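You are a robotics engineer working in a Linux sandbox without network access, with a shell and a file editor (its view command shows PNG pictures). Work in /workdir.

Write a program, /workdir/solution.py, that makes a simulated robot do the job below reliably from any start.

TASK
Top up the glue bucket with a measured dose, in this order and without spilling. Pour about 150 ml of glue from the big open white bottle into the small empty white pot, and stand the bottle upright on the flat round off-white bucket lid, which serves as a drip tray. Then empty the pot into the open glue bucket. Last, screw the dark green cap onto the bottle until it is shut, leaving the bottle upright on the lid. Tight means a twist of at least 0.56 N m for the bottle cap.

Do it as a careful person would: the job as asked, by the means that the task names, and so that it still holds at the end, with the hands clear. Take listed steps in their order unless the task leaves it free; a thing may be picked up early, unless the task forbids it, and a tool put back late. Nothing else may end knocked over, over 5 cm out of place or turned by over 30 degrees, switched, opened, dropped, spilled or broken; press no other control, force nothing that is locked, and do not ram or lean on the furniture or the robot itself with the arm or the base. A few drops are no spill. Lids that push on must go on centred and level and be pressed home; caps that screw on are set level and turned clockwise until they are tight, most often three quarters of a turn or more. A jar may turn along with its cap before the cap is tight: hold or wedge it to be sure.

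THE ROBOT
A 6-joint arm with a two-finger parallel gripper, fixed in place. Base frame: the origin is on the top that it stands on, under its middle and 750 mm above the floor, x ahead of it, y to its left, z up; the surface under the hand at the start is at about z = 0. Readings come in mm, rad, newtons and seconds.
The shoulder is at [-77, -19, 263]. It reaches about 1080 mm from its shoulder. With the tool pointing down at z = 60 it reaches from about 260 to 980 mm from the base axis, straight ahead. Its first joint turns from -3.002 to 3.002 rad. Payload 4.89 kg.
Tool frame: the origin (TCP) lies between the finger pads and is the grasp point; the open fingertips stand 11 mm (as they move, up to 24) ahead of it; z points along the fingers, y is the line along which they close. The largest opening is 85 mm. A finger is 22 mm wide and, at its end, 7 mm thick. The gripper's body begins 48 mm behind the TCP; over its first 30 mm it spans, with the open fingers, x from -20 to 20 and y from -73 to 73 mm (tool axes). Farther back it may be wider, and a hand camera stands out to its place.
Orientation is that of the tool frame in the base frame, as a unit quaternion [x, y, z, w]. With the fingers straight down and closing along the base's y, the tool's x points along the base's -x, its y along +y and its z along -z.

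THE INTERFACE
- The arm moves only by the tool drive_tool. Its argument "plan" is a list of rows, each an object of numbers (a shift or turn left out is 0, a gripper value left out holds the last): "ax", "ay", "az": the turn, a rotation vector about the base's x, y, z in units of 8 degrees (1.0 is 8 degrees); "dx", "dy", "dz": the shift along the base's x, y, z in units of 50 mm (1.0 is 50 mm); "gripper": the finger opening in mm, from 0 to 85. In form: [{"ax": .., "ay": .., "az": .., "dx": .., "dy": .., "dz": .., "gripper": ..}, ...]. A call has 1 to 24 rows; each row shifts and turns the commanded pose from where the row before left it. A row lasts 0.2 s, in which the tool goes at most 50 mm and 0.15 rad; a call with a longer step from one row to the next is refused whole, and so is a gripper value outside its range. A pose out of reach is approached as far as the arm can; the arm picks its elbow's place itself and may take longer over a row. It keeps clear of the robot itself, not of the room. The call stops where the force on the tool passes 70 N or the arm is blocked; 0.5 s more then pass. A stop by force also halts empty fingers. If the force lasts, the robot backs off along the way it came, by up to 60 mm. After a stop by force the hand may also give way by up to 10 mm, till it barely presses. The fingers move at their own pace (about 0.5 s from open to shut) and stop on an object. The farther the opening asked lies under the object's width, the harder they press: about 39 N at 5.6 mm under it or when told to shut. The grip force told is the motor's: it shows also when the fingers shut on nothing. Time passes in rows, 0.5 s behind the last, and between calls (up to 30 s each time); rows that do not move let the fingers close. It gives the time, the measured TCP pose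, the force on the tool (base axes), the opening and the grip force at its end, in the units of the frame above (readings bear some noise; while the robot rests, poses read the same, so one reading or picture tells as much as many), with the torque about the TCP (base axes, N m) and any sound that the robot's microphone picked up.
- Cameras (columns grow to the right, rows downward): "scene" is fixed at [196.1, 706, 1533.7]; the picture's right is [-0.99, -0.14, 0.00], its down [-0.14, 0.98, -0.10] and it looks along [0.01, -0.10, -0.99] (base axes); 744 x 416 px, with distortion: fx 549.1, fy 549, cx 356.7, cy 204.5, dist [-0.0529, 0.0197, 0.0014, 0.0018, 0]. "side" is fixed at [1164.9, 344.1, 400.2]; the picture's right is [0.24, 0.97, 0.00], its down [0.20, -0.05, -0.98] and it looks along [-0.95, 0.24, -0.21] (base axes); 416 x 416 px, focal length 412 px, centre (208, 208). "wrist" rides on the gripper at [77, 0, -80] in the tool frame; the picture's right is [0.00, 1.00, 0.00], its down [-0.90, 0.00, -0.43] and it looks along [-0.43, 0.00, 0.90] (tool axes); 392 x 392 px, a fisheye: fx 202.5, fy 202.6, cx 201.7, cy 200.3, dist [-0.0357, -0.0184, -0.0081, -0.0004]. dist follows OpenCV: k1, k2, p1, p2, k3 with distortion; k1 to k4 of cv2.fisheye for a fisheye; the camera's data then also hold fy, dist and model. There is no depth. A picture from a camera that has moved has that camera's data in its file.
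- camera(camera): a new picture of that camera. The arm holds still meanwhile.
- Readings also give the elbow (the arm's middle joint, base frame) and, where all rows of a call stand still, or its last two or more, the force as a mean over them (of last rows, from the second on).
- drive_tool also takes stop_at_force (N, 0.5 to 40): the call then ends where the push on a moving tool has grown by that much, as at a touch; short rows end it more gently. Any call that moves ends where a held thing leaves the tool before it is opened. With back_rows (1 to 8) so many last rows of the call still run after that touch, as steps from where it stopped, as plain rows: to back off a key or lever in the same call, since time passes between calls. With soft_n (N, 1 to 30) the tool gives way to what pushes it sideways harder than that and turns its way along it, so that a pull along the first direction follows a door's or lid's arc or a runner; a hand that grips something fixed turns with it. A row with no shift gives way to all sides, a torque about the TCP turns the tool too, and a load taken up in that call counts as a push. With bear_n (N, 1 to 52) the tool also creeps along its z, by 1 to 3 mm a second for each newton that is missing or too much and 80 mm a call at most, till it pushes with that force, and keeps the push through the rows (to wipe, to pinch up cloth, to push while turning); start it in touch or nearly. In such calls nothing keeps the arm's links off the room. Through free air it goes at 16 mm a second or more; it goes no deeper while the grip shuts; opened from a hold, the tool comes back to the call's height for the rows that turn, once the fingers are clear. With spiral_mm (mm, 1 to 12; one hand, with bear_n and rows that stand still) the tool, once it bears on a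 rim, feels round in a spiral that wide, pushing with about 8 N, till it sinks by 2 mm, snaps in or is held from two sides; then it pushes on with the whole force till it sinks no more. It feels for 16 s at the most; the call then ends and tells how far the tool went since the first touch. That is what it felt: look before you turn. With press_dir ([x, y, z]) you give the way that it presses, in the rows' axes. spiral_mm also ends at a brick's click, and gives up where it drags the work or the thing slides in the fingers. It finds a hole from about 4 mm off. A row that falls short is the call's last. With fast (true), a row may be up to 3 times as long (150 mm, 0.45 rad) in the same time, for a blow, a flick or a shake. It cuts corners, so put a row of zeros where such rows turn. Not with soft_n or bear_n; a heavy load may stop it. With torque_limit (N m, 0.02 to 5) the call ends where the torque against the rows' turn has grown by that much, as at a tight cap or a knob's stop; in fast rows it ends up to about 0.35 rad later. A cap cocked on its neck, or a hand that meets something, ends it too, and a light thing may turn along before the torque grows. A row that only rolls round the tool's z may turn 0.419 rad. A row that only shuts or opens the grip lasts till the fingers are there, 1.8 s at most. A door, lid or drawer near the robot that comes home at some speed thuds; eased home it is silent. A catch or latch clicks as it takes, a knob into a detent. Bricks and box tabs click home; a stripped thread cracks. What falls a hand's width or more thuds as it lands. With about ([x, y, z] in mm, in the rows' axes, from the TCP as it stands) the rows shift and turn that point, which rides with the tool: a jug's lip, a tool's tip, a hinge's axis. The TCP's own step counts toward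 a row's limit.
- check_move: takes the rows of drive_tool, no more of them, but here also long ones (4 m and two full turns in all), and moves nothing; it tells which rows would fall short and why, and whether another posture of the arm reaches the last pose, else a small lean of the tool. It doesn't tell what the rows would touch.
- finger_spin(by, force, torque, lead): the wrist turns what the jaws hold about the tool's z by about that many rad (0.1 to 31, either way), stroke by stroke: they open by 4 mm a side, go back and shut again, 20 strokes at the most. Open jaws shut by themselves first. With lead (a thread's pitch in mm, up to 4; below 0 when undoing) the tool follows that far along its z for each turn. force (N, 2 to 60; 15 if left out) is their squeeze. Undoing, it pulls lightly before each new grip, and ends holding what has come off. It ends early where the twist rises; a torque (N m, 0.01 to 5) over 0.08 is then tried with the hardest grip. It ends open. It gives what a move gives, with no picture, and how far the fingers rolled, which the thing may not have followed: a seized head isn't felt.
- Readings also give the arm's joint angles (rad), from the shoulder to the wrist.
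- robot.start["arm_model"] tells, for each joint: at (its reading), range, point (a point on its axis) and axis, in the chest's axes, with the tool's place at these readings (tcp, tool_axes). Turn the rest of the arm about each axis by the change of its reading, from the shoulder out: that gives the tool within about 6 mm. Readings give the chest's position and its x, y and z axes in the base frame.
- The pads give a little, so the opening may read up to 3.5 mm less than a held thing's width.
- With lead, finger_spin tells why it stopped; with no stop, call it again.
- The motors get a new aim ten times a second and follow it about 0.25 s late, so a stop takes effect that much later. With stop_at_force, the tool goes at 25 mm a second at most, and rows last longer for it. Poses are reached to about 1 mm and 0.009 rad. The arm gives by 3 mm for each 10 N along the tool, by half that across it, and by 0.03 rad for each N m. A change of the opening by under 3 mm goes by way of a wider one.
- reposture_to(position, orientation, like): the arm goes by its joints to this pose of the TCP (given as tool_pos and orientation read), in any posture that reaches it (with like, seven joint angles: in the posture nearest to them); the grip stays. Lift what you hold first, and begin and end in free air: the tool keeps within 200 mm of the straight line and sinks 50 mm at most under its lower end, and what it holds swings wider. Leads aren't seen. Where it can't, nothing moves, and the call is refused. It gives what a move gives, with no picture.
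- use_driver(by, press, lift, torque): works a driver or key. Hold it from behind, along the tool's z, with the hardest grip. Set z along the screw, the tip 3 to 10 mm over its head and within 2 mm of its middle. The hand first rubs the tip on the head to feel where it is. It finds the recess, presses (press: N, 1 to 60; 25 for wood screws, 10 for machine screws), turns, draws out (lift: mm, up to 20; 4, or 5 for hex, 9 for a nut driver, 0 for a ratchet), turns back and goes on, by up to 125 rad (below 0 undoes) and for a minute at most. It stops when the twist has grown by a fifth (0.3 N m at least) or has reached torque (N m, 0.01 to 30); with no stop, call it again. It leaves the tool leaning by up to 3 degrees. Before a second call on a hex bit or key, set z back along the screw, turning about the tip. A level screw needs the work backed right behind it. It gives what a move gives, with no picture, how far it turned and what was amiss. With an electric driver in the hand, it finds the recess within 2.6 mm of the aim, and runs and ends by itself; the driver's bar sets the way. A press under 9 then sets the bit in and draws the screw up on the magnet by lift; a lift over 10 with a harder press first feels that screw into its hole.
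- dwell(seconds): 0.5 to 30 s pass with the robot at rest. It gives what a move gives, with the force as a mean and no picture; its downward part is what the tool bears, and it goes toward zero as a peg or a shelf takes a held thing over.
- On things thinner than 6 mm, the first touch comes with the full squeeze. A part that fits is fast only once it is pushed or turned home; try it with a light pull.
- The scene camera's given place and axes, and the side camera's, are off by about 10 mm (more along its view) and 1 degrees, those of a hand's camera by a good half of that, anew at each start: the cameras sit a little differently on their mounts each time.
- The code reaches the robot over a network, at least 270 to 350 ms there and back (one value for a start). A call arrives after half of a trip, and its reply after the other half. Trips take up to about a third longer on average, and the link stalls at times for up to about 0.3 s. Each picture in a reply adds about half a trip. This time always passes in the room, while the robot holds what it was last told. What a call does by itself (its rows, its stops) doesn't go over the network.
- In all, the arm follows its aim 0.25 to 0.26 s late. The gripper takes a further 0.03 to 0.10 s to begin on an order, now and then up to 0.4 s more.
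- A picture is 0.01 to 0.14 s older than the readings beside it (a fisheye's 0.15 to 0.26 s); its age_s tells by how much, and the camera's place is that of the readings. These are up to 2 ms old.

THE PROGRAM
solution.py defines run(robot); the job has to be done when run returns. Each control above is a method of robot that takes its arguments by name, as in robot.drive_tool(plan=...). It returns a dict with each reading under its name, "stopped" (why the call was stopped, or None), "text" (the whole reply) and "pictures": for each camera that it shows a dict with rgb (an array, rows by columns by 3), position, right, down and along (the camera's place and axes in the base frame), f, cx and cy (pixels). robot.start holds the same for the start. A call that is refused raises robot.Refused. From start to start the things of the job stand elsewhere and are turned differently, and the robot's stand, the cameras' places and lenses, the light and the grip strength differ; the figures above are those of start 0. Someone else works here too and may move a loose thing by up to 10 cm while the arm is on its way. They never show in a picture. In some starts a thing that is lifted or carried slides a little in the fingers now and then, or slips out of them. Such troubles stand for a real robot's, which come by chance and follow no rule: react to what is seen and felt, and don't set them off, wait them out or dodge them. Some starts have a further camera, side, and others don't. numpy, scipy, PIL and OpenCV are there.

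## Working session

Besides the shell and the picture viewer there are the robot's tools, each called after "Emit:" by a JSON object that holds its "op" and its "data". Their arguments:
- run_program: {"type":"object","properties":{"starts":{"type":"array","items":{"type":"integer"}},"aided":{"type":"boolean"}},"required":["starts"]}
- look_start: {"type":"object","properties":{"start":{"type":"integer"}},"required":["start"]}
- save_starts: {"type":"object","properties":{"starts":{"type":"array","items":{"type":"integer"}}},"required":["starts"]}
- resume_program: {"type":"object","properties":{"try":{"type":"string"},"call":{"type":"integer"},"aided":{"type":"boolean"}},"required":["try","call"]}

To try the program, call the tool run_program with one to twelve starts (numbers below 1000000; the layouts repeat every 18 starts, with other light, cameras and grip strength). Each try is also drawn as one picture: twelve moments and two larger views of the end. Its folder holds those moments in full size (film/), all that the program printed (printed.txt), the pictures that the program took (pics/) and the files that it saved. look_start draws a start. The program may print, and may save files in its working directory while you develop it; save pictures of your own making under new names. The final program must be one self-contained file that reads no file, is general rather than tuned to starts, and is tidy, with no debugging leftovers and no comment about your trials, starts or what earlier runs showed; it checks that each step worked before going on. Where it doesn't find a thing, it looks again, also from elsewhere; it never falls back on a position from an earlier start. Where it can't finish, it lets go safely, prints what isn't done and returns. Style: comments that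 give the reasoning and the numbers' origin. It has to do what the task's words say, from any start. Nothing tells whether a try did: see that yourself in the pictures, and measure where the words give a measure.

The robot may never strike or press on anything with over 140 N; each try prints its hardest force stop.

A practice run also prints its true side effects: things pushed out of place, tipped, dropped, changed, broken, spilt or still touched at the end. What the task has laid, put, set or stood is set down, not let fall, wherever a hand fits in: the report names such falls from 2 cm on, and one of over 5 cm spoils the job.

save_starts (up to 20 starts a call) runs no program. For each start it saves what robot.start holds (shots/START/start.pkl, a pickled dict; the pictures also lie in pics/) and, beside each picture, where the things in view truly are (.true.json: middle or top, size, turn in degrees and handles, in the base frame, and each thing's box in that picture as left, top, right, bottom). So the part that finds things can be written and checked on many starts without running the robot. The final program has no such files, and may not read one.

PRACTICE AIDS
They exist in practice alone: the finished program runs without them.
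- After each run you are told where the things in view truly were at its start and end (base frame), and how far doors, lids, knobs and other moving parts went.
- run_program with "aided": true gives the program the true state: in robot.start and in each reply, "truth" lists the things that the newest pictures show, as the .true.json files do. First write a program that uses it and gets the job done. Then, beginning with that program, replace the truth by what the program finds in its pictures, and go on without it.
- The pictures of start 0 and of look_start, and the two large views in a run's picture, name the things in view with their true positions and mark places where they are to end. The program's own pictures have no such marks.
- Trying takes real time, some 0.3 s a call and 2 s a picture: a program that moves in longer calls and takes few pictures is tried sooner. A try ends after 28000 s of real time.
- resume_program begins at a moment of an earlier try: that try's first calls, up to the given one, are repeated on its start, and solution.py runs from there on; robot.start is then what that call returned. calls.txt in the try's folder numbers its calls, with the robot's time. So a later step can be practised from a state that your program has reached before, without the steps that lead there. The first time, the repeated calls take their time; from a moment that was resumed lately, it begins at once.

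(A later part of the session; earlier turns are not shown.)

View /tmp/m.png

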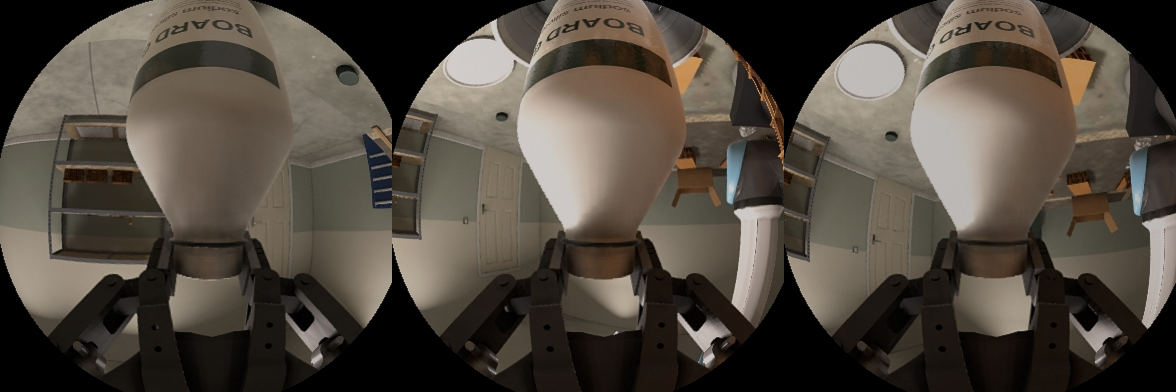

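```bash
cd /workdir/runs; for r in 003 004 005 006 007 008; do echo "=== $r"; sed -n '/^def run/,$p' ${r}_start16/solution.py | cut -c1-230; cut -c1-210 ${r}_start16/printed.txt | head -24; done
```

```text
=== 003
def run(robot):
    A = Arm(robot)
    T = truth(robot.start)
    b = T['glue refill bottle']; pot = T['glue pot']; lid = T['bucket lid']
    u = heading(np.arctan2(140, 647))
    R = frame(u, UP)
    p = np.array([b[0], b[1], 231.])
    q = A.kin.ik(p - 90 * u + 200 * UP, R, np.array([0, 0.4, 1.5, 0.3, -1.57, 0]))
    A.dwell(5); A.show('zero')
    A.repose(p - 90 * u + 200 * UP, R, q); A.show('rep'); print(A.o['text'])
    A.dwell(5); A.show('zero')
    A.move(p - 70 * u, R); A.show()
    A.pic('wrist', 'w1'); A.pic('side', 's1')
    A.move(p, R, step=15); A.show()
    A.dwell(5); A.show('zero')
    A.pic('wrist', 'w2')
    A.grip(0); A.show('grip')
    A.pic('wrist', 'w3'); A.pic('side', 's3')
    A.move(p + 15 * UP, R, step=5); A.show()
    A.dwell(5); A.show('lift')
    A.pic('wrist', 'w4'); A.pic('side', 's4')
    for k in range(1, 5):
        A.move(p + 15 * UP, rotv(u * np.radians(10 * k)) @ R, turn=0.04)
        A.dwell(3); A.show('roll %d' % (10 * k))
        A.pic('side', 'r%d' % k); print([(t['centre'], t['tilt']) for t in A.r.camera(camera='scene')['truth'] if 'bottle' in t['name']])
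    A.move(p + 15 * UP, R, turn=0.04); A.dwell(2); A.show()
    print([(t['centre'], t['tilt']) for t in A.r.camera(camera='scene')['truth'] if 'bottle' in t['name']])
zero t 5.7 p [450.3, 266.8, 508.0] F [-0.5, 0.3, -0.4] T [-0.01, 0.01, 0.01] w 84.8 0.1 q [ 0.31 -0.08  1.49  1.41  1.57  0.31] stop None mean [0.09, 0.06, 0.06] err [0. 0. 0.] [0. 0. 0.]
rep t 9.8 p [619.1, 120.9, 430.5] F [0.5, 1.5, 0.2] T [-0.04, 0.02, -0.02] w 84.8 0.1 q [-0.21 -0.14  2.11  0.4  -1.15  0.  ] stop None mean None err [0. 0. 0.] [0. 0. 0.]
time: 9.8
tool_pos: [619.1, 120.9, 430.5]
orientation: [0.703, 0.074, 0.704, -0.076]
force: [0.5, 1.5, 0.2]
ft_torque: [-0.04, 0.02, -0.02]
grip_width: 84.8
finger_force: 0.1
joint angles: [-0.206, -0.14, 0.0, 2.114, 0.405, -1.152, 0.003]
elbow: [6.3, 20.3, 684.4]
chest position: [-0.1, -0.0, 262.9]
chest axes: [[1.0, 0.0, 0.0], [0.0, 1.0, 0.0], [0.0, 0.0, 1.0]]
zero t 15.7 p [619.1, 121.1, 430.7] F [-0.2, -0.1, -0.4] T [-0.02, -0.01, -0.02] w 84.8 0.0 q [-0.2  -0.14  2.11  0.4  -1.16  0.  ] stop None mean [0.02, 0.11, 0.01] err [0.  0.2 0.2] [-0.1  0.1 -0.1]
 t 17.6 p [638.0, 126.5, 230.5] F [-0.2, -0.1, -0.5] T [0.01, 0.04, 0.01] w 84.8 0.0 q [-0.18  0.3   2.31  1.05 -1.18  0.  ] stop None mean None err [-0.6  1.3 -0.5] [ 0.1 -0.2  0.1]
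 t 20.6 p [707.9, 141.8, 231.3] F [-0.5, 0.4, 0.4] T [-0.02, -0.03, -0.02] w 84.8 0.1 q [-0.11  0.42  2.11  0.96 -1.25  0.  ] stop None mean None err [0.9 1.8 0.3] [0.1 0.  0.1]
zero t 26.4 p [707.5, 141.8, 231.3] F [-0.6, -0.3, -0.4] T [0.0, 0.04, 0.03] w 84.8 0.1 q [-0.11  0.42  2.11  0.96 -1.25  0.  ] stop None mean [0.04, 0.03, -0.01] err [0.5 1.8 0.3] [0.1 0.  0.1]
grip t 29.0 p [707.7, 141.7, 231.5] F [-0.2, -2.6, 0.5] T [-0.06, 0.0, 0.02] w 38.3 35.8 q [-0.1   0.42  2.11  0.96 -1.25 -0.  ] stop None mean [-0.1, -1.12, 0.56] err [0.7 1.7 0.5] [-0.2 -0.  -0.2]
 t 31.7 p [706.5, 141.1, 246.2] F [-0.5, 0.1, -11.5] T [-0.03, 0.02, 0.0] w 37.4 31.8 q [-0.11  0.38  2.1   0.91 -1.25 -0.  ] stop None mean None err [-0.5  1.1  0.2] [-0.   0.2 -0.2]
lift t 37.6 p [706.7, 141.1, 246.4] F [0.9, 1.0, -11.1] T [-0.03, -0.02, 0.02] w 37.4 32.3 q [-0.11  0.38  2.1   0.91 -1.25 -0.  ] stop None mean [0.07, 0.16, -11.39] err [-0.3  1.1  0.4] [-0.1 -0.  -0.1]
roll 10 t 44.4 p [706.5, 140.6, 246.3] F [0.1, -0.3, -11.6] T [-0.33, -0.06, -0.02] w 37.4 31.8 q [-0.11  0.38  2.1   0.91 -1.24  0.17] stop None mean [0.0, -0.08, -11.48] err [-0.5  0.6  0.3] [-0.2  0.1  0.2]
[([702.0, 159.0, 133.0], 9), ([800.0, -30.0, 8.0], 0)]
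roll 20 t 51.4 p [707.0, 140.2, 246.3] F [0.1, -0.1, -10.1] T [-0.48, -0.23, -0.03] w 37.4 32.8 q [-0.11  0.38  2.1   0.91 -1.25  0.34] stop None mean [-0.1, -0.05, -11.34] err [-0.   0.2  0.3] [-0.4  0.1 -0.1]
[([693.0, 169.0, 134.0], 16), ([800.0, -30.0, 8.0], 0)]
=== 004
def run(robot):
    A = Arm(robot)
    b = np.array([707, 140, 0.])
    u = heading(np.arctan2(140, 647))
    R = frame(u, UP)
    print(robot.start.keys())
    # friction: pinch the neck high and push down
    A.move(b + 241 * UP - 70 * u, R); A.move(b + 241 * UP, R, step=20)
    A.grip(0); A.brief('grip')
    for k in range(1, 10):
        A.move(b + (241 - 2 * k) * UP); A.brief('down %d' % (2 * k))
        if A.o['stopped']: break
    A.grip(85); A.brief('open')
    # widths by height
    for z in (236, 231, 228, 225, 220, 210, 200, 195):
        A.move(b + z * UP, R); A.grip(0); A.dwell(1); A.brief('z %d' % z); A.grip(85)
    print(A.where())
    for z in (200, 215):
        A.move(b + z * UP, R); A.grip(0); A.move(b + (z + 12) * UP, step=3); A.dwell(3); A.brief('lift from %d' % z); print(A.where())
        A.move(b + z * UP, step=3); A.grip(85)
dict_keys(['stopped', 'text', 'time', 'tool_pos', 'orientation', 'force', 'ft_torque', 'grip_width', 'finger_force', 'joint angles', 'elbow', "joints allow a turn about the tool's z of", 'chest position', 'ches
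grip p [708.2, 140.4, 240.5] F [0.17, 0.35, -0.16] T [-0.03, -0.03, -0.15] w 37.5 35.8
down 2 p [708.2, 140.1, 240.5] F [-0.2, 2.7, 5.0] T [-0.06, 0.02, -0.05] w 37.5 36.0
down 4 p [708.0, 140.0, 240.5] F [0.9, 3.0, 6.7] T [-0.02, 0.03, -0.01] w 37.5 35.9
down 6 p [708.1, 140.1, 240.5] F [0.8, 3.9, 12.8] T [0.04, 0.11, -0.07] w 37.5 36.2
down 8 p [708.3, 140.1, 240.5] F [-3.3, 3.0, 19.1] T [0.09, 0.12, -0.05] w 37.5 36.1
down 10 p [708.2, 140.2, 240.4] F [-2.6, 2.5, 22.5] T [0.1, 0.06, -0.03] w 37.5 35.7
down 12 p [708.3, 140.0, 238.8] F [-1.3, 2.6, 23.7] T [0.15, 0.07, -0.15] w 37.5 35.8
down 14 p [708.7, 139.8, 237.1] F [-1.4, 4.2, 22.5] T [0.13, 0.12, -0.13] w 37.5 35.5
down 16 p [708.7, 139.8, 236.8] F [-2.4, 3.6, 24.3] T [0.18, 0.08, -0.16] w 37.5 36.0
down 18 p [708.8, 139.5, 234.1] F [-3.2, 3.3, 25.3] T [0.25, -0.03, -0.23] w 37.5 35.4
open p [708.8, 139.5, 234.0] F [-0.16, -0.16, 0.06] T [0.0, 0.03, 0.02] w 84.7 0.1
z 236 p [708.6, 139.5, 237.3] F [-1.83, 0.35, 0.76] T [-0.01, 0.07, 0.0] w 36.8 35.7
z 231 p [708.5, 138.8, 232.7] F [-0.6, 1.67, 0.77] T [0.05, -0.02, 0.02] w 38.3 35.9
z 228 p [708.1, 138.8, 229.5] F [-0.14, 1.83, 0.02] T [0.02, 0.04, 0.01] w 38.8 35.4
z 225 p [708.0, 139.0, 226.3] F [-0.24, 0.4, -0.05] T [0.03, 0.0, -0.09] w 39.7 35.3
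z 220 p [707.6, 138.3, 224.0] F [-2.97, 0.28, 7.97] T [-0.01, 0.03, 0.0] w 40.8 35.3
z 210 p [707.5, 137.7, 216.2] F [-0.45, -2.44, 12.14] T [-0.06, -0.03, -0.25] w 49.9 33.9
z 200 p [707.5, 138.1, 204.1] F [-2.25, -2.81, 8.49] T [0.03, 0.03, -0.05] w 64.0 35.1
z 195 p [707.2, 138.6, 198.5] F [-1.95, -2.58, 7.41] T [-0.03, -0.07, -0.02] w 70.3 35.1
[([711.0, 138.0, 119.0], 0)]
lift from 200 p [707.5, 138.4, 216.1] F [-3.15, -1.18, 8.98] T [0.01, -0.12, -0.03] w 50.1 33.4
[([713.0, 139.0, 119.0], 0)]
lift from 215 p [707.6, 138.2, 226.6] F [0.37, -0.36, -9.27] T [-0.03, 0.07, 0.0] w 39.6 32.7
=== 005
def run(robot):
    A = Arm(robot)
    T = truth(robot.start)
    b = T['glue refill bottle'] * [1, 1, 0]; lid = T['bucket lid'] * [1, 1, 0]
    cap = np.array([800, -30, 0.])
    D = frame([0, 0, -1], [-1, 0, 0])
    A.move(b + 300 * UP, D); A.move(b + 240 * UP, D, step=15); A.grip(0); A.brief('neck')
    A.move(b + 258 * UP, step=6); A.dwell(3); A.brief('lifted')
    A.move(lid + 258 * UP, step=15); A.brief()
    A.move(lid + 238 * UP, step=3, stop_at_force=9); A.brief('down'); A.grip(85)
    A.move(lid + 320 * UP, D); print(A.where())
    A.move(cap + 320 * UP, D); A.move(cap + 60 * UP, D); A.move(cap + 24 * UP, step=12); A.grip(0); A.brief('cap')
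    A.pic('wrist', 'cap_held')
    A.move(cap + 320 * UP); print(A.where('cap'))
    A.move(lid + 320 * UP); A.move(lid + 280 * UP, step=15); A.brief('over'); print(A.where('cap'))
    A.pic('wrist', 'cap_over')
    A.move(lid + 245 * UP, step=3, stop_at_force=5); A.brief('on'); print(A.where('cap'))
    A.pic('wrist', 'cap_on')
    for k in range(3):
        o = A.take(robot.finger_spin(by=8, force=30, torque=0.7, lead=3)); print(o['text'])
        print([x for x in robot.camera(camera='side')['truth'] if 'bottle' in x['name'] or 'lid' in x['name']])
neck p [707.7, 141.3, 239.6] F [-0.39, -1.48, 1.55] T [0.0, 0.01, 0.0] w 38.8 35.7
lifted p [707.1, 140.9, 257.3] F [-0.01, -0.07, -11.4] T [0.02, -0.04, -0.02] w 37.1 35.5
 p [520.2, 181.5, 259.4] F [-0.8, -0.1, -11.6] T [0.02, -0.04, -0.01] w 37.1 35.6
STOP stopped in row 5: the force on the tool changed by as much as was asked; the commanded pose now lies on the row's line, as far along as the tool got
down p [519.8, 180.6, 253.2] F [-0.2, 0.0, -8.8] T [0.01, -0.02, -0.01] w 37.1 36.2
[([518.0, 181.0, 128.0], 0)]
cap p [799.5, -28.2, 23.2] F [-0.3, 0.46, 0.1] T [-0.02, 0.0, 0.0] w 43.6 35.3
[([802.0, -31.0, 305.0], 0)]
over p [521.4, 179.8, 279.5] F [-0.3, -0.4, -0.7] T [0.02, 0.03, 0.0] w 43.6 36.2
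[([522.0, 180.0, 265.0], 0)]
STOP stopped in row 5: the force on the tool changed by as much as was asked; the commanded pose now lies on the row's line, as far along as the tool got
on p [519.8, 181.1, 270.1] F [-0.3, -0.1, 0.9] T [0.02, 0.0, 0.03] w 43.6 35.5
[([520.0, 181.0, 255.0], 0)]
time: 73.1
tool_pos: [519.4, 180.8, 268.1]
orientation: [0.759, 0.651, -0.003, 0.002]
force: [0.3, -0.5, -0.4]
mean force: [0.1, -0.14, 0.21]
ft_torque: [-0.03, 0.01, -0.02]
grip_width: 64.2
finger_force: 0.1
joint angles: [0.103, 0.063, 0.0, 1.976, 2.037, 1.578, 1.827]
elbow: [87.4, 10.1, 687.0]
chest position: [-0.1, -0.0, 262.9]
=== 006
def run(robot):
    A = Arm(robot)
    c = np.array([519, 180, 0.])
    def st():
        return [(x['name'][-6:], x['centre'], x['yaw']) for x in robot.camera(camera='side')['truth'] if 'bottle' in x['name'] or 'lid' in x['name']]
    R0 = A.R.copy()
    A.move(c + 257 * UP, frame([0, 0, -1], R0[:, 0]), step=5); R0 = A.cR.copy()
    for push in (0, 15, 25, 35, 45):
        A.grip(0); A.brief('grip')
        if push:
            A.drive([{}] * 5, bear_n=push); A.sync(); A.brief('bear %d' % push)
        for k in range(3):
            kw = dict(bear_n=push) if push else {}
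            A.drive(A.rows(np.zeros(3), -UP * 0.25, 4), **kw); A.brief('  turn'); print('   ', A.o['text'].split('\n')[-1], A.q[5])
        print(st())
        A.grip(70); A.sync(); A.move(c + 257 * UP, R0)
grip p [519.4, 179.7, 256.9] F [-0.36, -0.07, 1.7] T [-0.01, 0.01, -0.03] w 43.3 35.7
  turn p [519.4, 179.8, 256.9] F [-0.3, 0.5, 0.2] T [-0.04, -0.02, 0.12] w 43.3 35.7
    chest axes: [[1.0, 0.0, 0.0], [0.0, 1.0, 0.0], [0.0, 0.0, 1.0]] 2.061
  turn p [519.0, 179.9, 256.9] F [-0.1, -0.1, -0.4] T [0.0, -0.03, 0.07] w 43.3 35.9
    chest axes: [[1.0, 0.0, 0.0], [0.0, 1.0, 0.0], [0.0, 0.0, 1.0]] 2.314
  turn p [519.1, 179.3, 256.9] F [0.0, -1.1, -0.1] T [-0.06, -0.08, 0.03] w 43.3 35.4
    chest axes: [[1.0, 0.0, 0.0], [0.0, 1.0, 0.0], [0.0, 0.0, 1.0]] 2.566
[('bottle', [519.0, 179.0, 128.0], -91.0), ('et lid', [520.0, 180.0, 4.0], 0.0), ('le cap', [519.0, 179.0, 243.0], -143.0)]
grip p [519.7, 179.9, 256.9] F [-0.25, -0.08, 0.43] T [0.01, -0.02, 0.0] w 43.2 36.0
bear 15 p [520.9, 180.0, 256.8] F [-1.98, -0.25, 13.97] T [0.05, 0.18, 0.04] w 43.2 35.2
  turn p [520.9, 180.1, 256.8] F [0.4, -0.2, 13.8] T [0.17, 0.24, 0.21] w 43.2 35.6
    chest axes: [[1.0, 0.0, 0.0003], [0.0, 1.0, 0.0001], [-0.0003, -0.0001, 1.0]] 2.063
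  turn p [520.1, 180.7, 256.9] F [-1.0, 0.0, 14.3] T [0.32, 0.19, 0.19] w 43.2 36.2
    chest axes: [[1.0, 0.0, 0.0003], [0.0, 1.0, 0.0001], [-0.0003, -0.0001, 1.0]] 2.311
  turn p [520.3, 180.4, 257.0] F [-1.7, -0.1, 16.8] T [0.21, 0.16, 0.23] w 43.2 35.5
    chest axes: [[1.0, 0.0, 0.0003], [0.0, 1.0, 0.0001], [-0.0003, -0.0001, 1.0]] 2.559
[('bottle', [520.0, 180.0, 128.0], -132.0), ('et lid', [520.0, 180.0, 4.0], -1.0), ('le cap', [520.0, 180.0, 242.0], 174.0)]
grip p [518.7, 179.4, 250.8] F [0.71, -0.19, 1.86] T [0.01, 0.0, 0.01] w 43.0 35.7
bear 25 p [519.7, 179.6, 250.4] F [-1.85, -0.73, 21.44] T [0.01, 0.28, 0.02] w 43.0 36.1
  turn p [519.9, 179.6, 250.4] F [-0.2, -1.1, 23.6] T [-0.03, 0.24, 0.32] w 43.0 35.5
    chest axes: [[1.0, 0.0, 0.0004], [0.0, 1.0, 0.0002], [-0.0004, -0.0002, 1.0]] 2.066
  turn p [520.2, 179.8, 250.4] F [-0.2, -1.2, 23.3] T [-0.03, 0.08, 0.3] w 43.0 36.3
    chest axes: [[1.0, 0.0, 0.0004], [0.0, 1.0, 0.0001], [-0.0004, -0.0001, 1.0]] 2.314
  turn p [520.8, 179.1, 250.3] F [1.3, -0.1, 23.3] T [-0.04, 0.04, 0.27] w 43.0 35.6
=== 007
def run(robot):
    A = Arm(robot)
    c = np.array([519, 180, 0.])
    def st():
        return [(x['name'][-6:], x['centre'], x['yaw']) for x in robot.camera(camera='side')['truth'] if 'bottle' in x['name'] or 'lid' in x['name']]
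    def press(F):
        for k in range(8):
            f = A.o.get('mean force', A.o['force'])[2]
            if abs(F - f) < 1.5: break
            d = np.clip((F - f) * 0.27, -3, 6)
            A.drive(A.rows(-UP * d, np.zeros(3), 2) + [{}] * 3); A.brief('   press')
    R0 = frame([0, 0, -1], A.R[:, 0])
    A.move(c + 290 * UP, R0, grip=24); A.dwell(1)
    A.move(c + 274 * UP, step=4); A.brief('tips'); A.pic('wrist', 'tips')
    press(64)
    for k in range(4):
        A.drive(A.rows(np.zeros(3), -UP * 0.2, 3)); A.brief('  turn')
    print(st()); A.pic('wrist', 'tips2')
    A.move(c + 290 * UP, step=8); A.move(c + 290 * UP, R0, grip=70); print(st())
    A.move(c + 252 * UP, step=8); A.grip(0); A.brief('pinch')
    press(62)
    for k in range(4):
        A.drive(A.rows(np.zeros(3), -UP * 0.2, 3)); A.brief('  turn')
    print(st())
    A.move(c + 252 * UP, step=8); A.grip(70); A.move(c + 252 * UP, R0); A.grip(0)
    # the same on the bench
    A.move(c + 262 * UP, step=4); d = np.array([700, 140, 0.]); A.move(d + 262 * UP, step=15); A.move(d + 243 * UP, step=4); A.brief('bench')
    press(25)
    for k in range(3):
        A.drive(A.rows(np.zeros(3), -UP * 0.2, 3)); A.brief('  turn')
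    print(st())
tips p [519.0, 179.6, 273.5] F [0.1, 1.1, -11.6] T [-0.02, -0.02, 0.0] w 43.6 35.6
   press p [519.0, 179.6, 269.1] F [-0.43, 0.35, -6.89] T [0.01, 0.03, 0.0] w 43.6 36.4
   press p [519.7, 180.3, 268.8] F [-2.19, 0.99, 8.38] T [-0.04, 0.15, -0.01] w 43.6 36.4
   press p [520.0, 180.5, 268.6] F [-2.77, 0.56, 19.7] T [-0.01, 0.64, -0.04] w 43.6 35.1
   press p [520.6, 180.1, 268.6] F [-4.41, 1.71, 33.57] T [0.01, 0.65, 0.01] w 43.6 35.6
   press p [521.1, 180.2, 267.9] F [-6.78, 0.94, 47.19] T [0.03, 0.19, -0.02] w 43.6 36.0
   press p [522.3, 180.0, 266.6] F [-7.63, 0.85, 55.56] T [-0.01, 0.37, -0.06] w 43.6 36.5
   press p [522.4, 179.7, 258.9] F [-3.98, 1.22, 42.69] T [-0.04, 0.19, -0.06] w 43.0 35.7
   press p [522.5, 179.9, 253.5] F [-2.56, 0.12, 44.0] T [-0.02, 0.17, -0.04] w 43.0 36.0
  turn p [522.4, 179.4, 252.4] F [1.2, 0.6, 38.2] T [-0.09, 0.11, 0.37] w 43.0 35.7
  turn p [522.4, 179.6, 251.7] F [-1.2, 1.0, 36.7] T [0.0, 0.04, 0.54] w 43.0 36.1
  turn p [522.7, 179.8, 251.5] F [0.2, 0.3, 36.8] T [-0.04, 0.21, 0.38] w 43.0 35.6
  turn p [522.7, 179.8, 251.2] F [-0.7, 0.0, 37.2] T [-0.05, 0.17, 0.36] w 43.0 36.1
[('bottle', [522.0, 180.0, 128.0], -82.0), ('et lid', [522.0, 180.0, 4.0], -1.0), ('le cap', [522.0, 180.0, 242.0], -141.0)]
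[('bottle', [517.0, 180.0, 128.0], -83.0), ('et lid', [522.0, 180.0, 4.0], -1.0), ('le cap', [518.0, 180.0, 243.0], -143.0)]
pinch p [518.6, 179.7, 251.8] F [-0.72, 0.15, 1.97] T [-0.01, 0.0, 0.01] w 43.0 35.4
   press p [519.3, 180.0, 251.7] F [-1.98, -1.16, 14.94] T [0.07, 0.0, 0.01] w 43.0 35.6
   press p [519.7, 180.4, 251.2] F [-3.31, -0.81, 28.28] T [-0.1, -0.19, 0.02] w 43.0 36.3
   press p [520.6, 180.2, 248.4] F [-5.66, 0.28, 37.16] T [0.01, 0.04, 0.07] w 43.0 35.0
   press p [521.3, 180.0, 241.0] F [-3.06, 0.65, 33.61] T [0.05, 0.27, 0.0] w 42.9 35.5
   press p [522.0, 179.9, 240.8] F [-3.81, 0.48, 44.97] T [0.0, 0.44, -0.03] w 42.9 35.4
   press p [522.0, 179.8, 240.3] F [-3.19, 0.69, 56.21] T [-0.01, 0.59, -0.01] w 42.9 35.5
   press p [522.4, 179.9, 240.2] F [-2.8, 0.06, 56.47] T [-0.01, 0.6, 0.02] w 42.9 36.1
   press p [522.6, 179.9, 240.1] F [-2.61, -0.08, 60.92] T [0.03, 0.64, -0.01] w 42.9 35.7
=== 008
def run(robot):
    A = Arm(robot)
    c = np.array([519, 180, 0.])
    def st():
        return [(x['name'][-6:], x['centre'], x['yaw']) for x in robot.camera(camera='side')['truth'] if 'bottle' in x['name'] or 'lid' in x['name']]
    def cop():
        F = np.array(A.o.get('mean force', A.o['force'])); T = np.array(A.o['ft_torque']) * 1000
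        M = T + np.cross((A.p[2] - 9) * UP, F)
        return np.round([-M[1] / (F[2] + 11), M[0] / (F[2] + 11)])
    def press(F):
        for k in range(8):
            f = np.array(A.o.get('mean force', A.o['force']))
            if abs(F - f[2]) < 1.5: break
            d = np.clip((F - f[2]) * 0.3, -3, 6)
            A.drive(A.rows(-UP * d + f * [0.15, 0.15, 0], np.zeros(3), 2) + [{}] * 3); A.brief('   press %s' % cop())
    R0 = frame([0, 0, -1], A.R[:, 0])
    for w in (24, 16):
        A.move(c + 290 * UP, R0, step=10); A.grip(w)
        A.move(c + 274 * UP, step=4); A.brief('tips'); A.pic('wrist', 'tips')
        press(65)
        for k in range(6):
            A.drive(A.rows(np.zeros(3), -UP * 0.12, 3)); A.brief('  turn %s' % cop())
        print(st()); A.pic('wrist', 'tips2')
        A.move(c + 290 * UP, step=8); s = st(); print(s); c[:2] = s[0][1][:2]
tips p [519.1, 179.4, 274.5] F [0.1, 0.2, 1.8] T [-0.02, 0.03, 0.01] w 23.9 0.1
   press [12.  5.] p [519.4, 179.7, 274.0] F [-1.32, -0.58, 14.54] T [-0.03, 0.04, -0.01] w 23.9 0.5
   press [10.  7.] p [520.2, 179.6, 273.6] F [-2.31, -1.05, 28.64] T [-0.01, 0.21, 0.02] w 24.8 2.8
   press [12. -3.] p [520.3, 179.3, 273.4] F [-3.21, 0.56, 39.83] T [-0.02, 0.25, 0.02] w 25.5 5.4
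   press [17. -0.] p [520.7, 179.3, 273.1] F [-5.53, 0.0, 54.25] T [-0.03, 0.33, 0.0] w 26.8 9.1
   press [17. -3.] p [520.6, 179.2, 273.0] F [-5.62, 0.73, 60.39] T [-0.03, 0.27, 0.01] w 27.4 11.3
   press [18. -2.] p [520.2, 179.3, 272.9] F [-5.33, 0.4, 64.56] T [-0.08, 0.02, -0.02] w 27.7 11.8
  turn [13. -3.] p [520.5, 179.5, 272.9] F [-3.5, 0.4, 61.3] T [-0.14, -0.02, 0.38] w 27.7 11.4
  turn [ 3. -4.] p [520.6, 179.7, 272.9] F [-0.9, 0.3, 63.0] T [-0.2, 0.0, 0.43] w 27.4 14.2
  turn [ 3. -7.] p [520.9, 180.1, 273.0] F [-0.8, 1.0, 63.9] T [-0.23, 0.0, 0.61] w 27.3 12.3
  turn [ 3. -9.] p [522.0, 180.7, 272.7] F [-0.8, 1.4, 62.6] T [-0.29, -0.04, 0.64] w 27.3 12.4
  turn [-10. -14.] p [522.4, 180.2, 272.9] F [3.2, 2.1, 63.0] T [-0.46, -0.14, 0.61] w 26.3 10.7
  turn [-18.  -8.] p [522.9, 180.0, 272.8] F [6.0, 0.3, 60.3] T [-0.52, -0.28, 0.55] w 26.3 9.8
[('bottle', [523.0, 179.0, 128.0], -61.0), ('et lid', [521.0, 180.0, 4.0], -1.0), ('le cap', [523.0, 179.0, 242.0], -127.0)]
STOP stopped in row 6: the held thing left the tool; the commanded pose is now the measured one
[('bottle', [523.0, 179.0, 128.0], -62.0), ('et lid', [521.0, 180.0, 4.0], -1.0), ('le cap', [523.0, 179.0, 242.0], -127.0)]
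tips p [522.9, 180.3, 274.6] F [1.4, -0.3, 3.8] T [0.03, -0.03, 0.02] w 15.9 0.3
   press [ 8. -3.] p [523.4, 180.2, 274.1] F [-0.97, 0.36, 16.45] T [0.01, 0.03, 0.01] w 15.9 0.0
   press [15. -5.] p [523.9, 179.9, 273.8] F [-2.8, 0.98, 28.48] T [0.05, 0.15, -0.01] w 16.8 2.0
   press [10.  1.] p [524.1, 180.0, 273.6] F [-3.05, -0.07, 42.43] T [0.04, 0.26, 0.0] w 17.2 3.4
   press [14. -1.] p [524.9, 180.0, 273.7] F [-5.07, 0.33, 56.38] T [-0.01, 0.42, -0.03] w 18.1 5.6
   press [12. -2.] p [523.7, 180.2, 273.4] F [-3.63, 0.31, 62.41] T [-0.07, 0.08, -0.02] w 18.6 7.3
   press [13. -8.] p [524.0, 179.8, 273.4] F [-3.81, 2.06, 60.62] T [-0.03, 0.06, -0.03] w 18.6 6.5
   press [ 4. -0.] p [523.7, 180.0, 273.5] F [-1.19, -0.14, 64.28] T [-0.06, 0.01, 0.02] w 18.8 9.8
```

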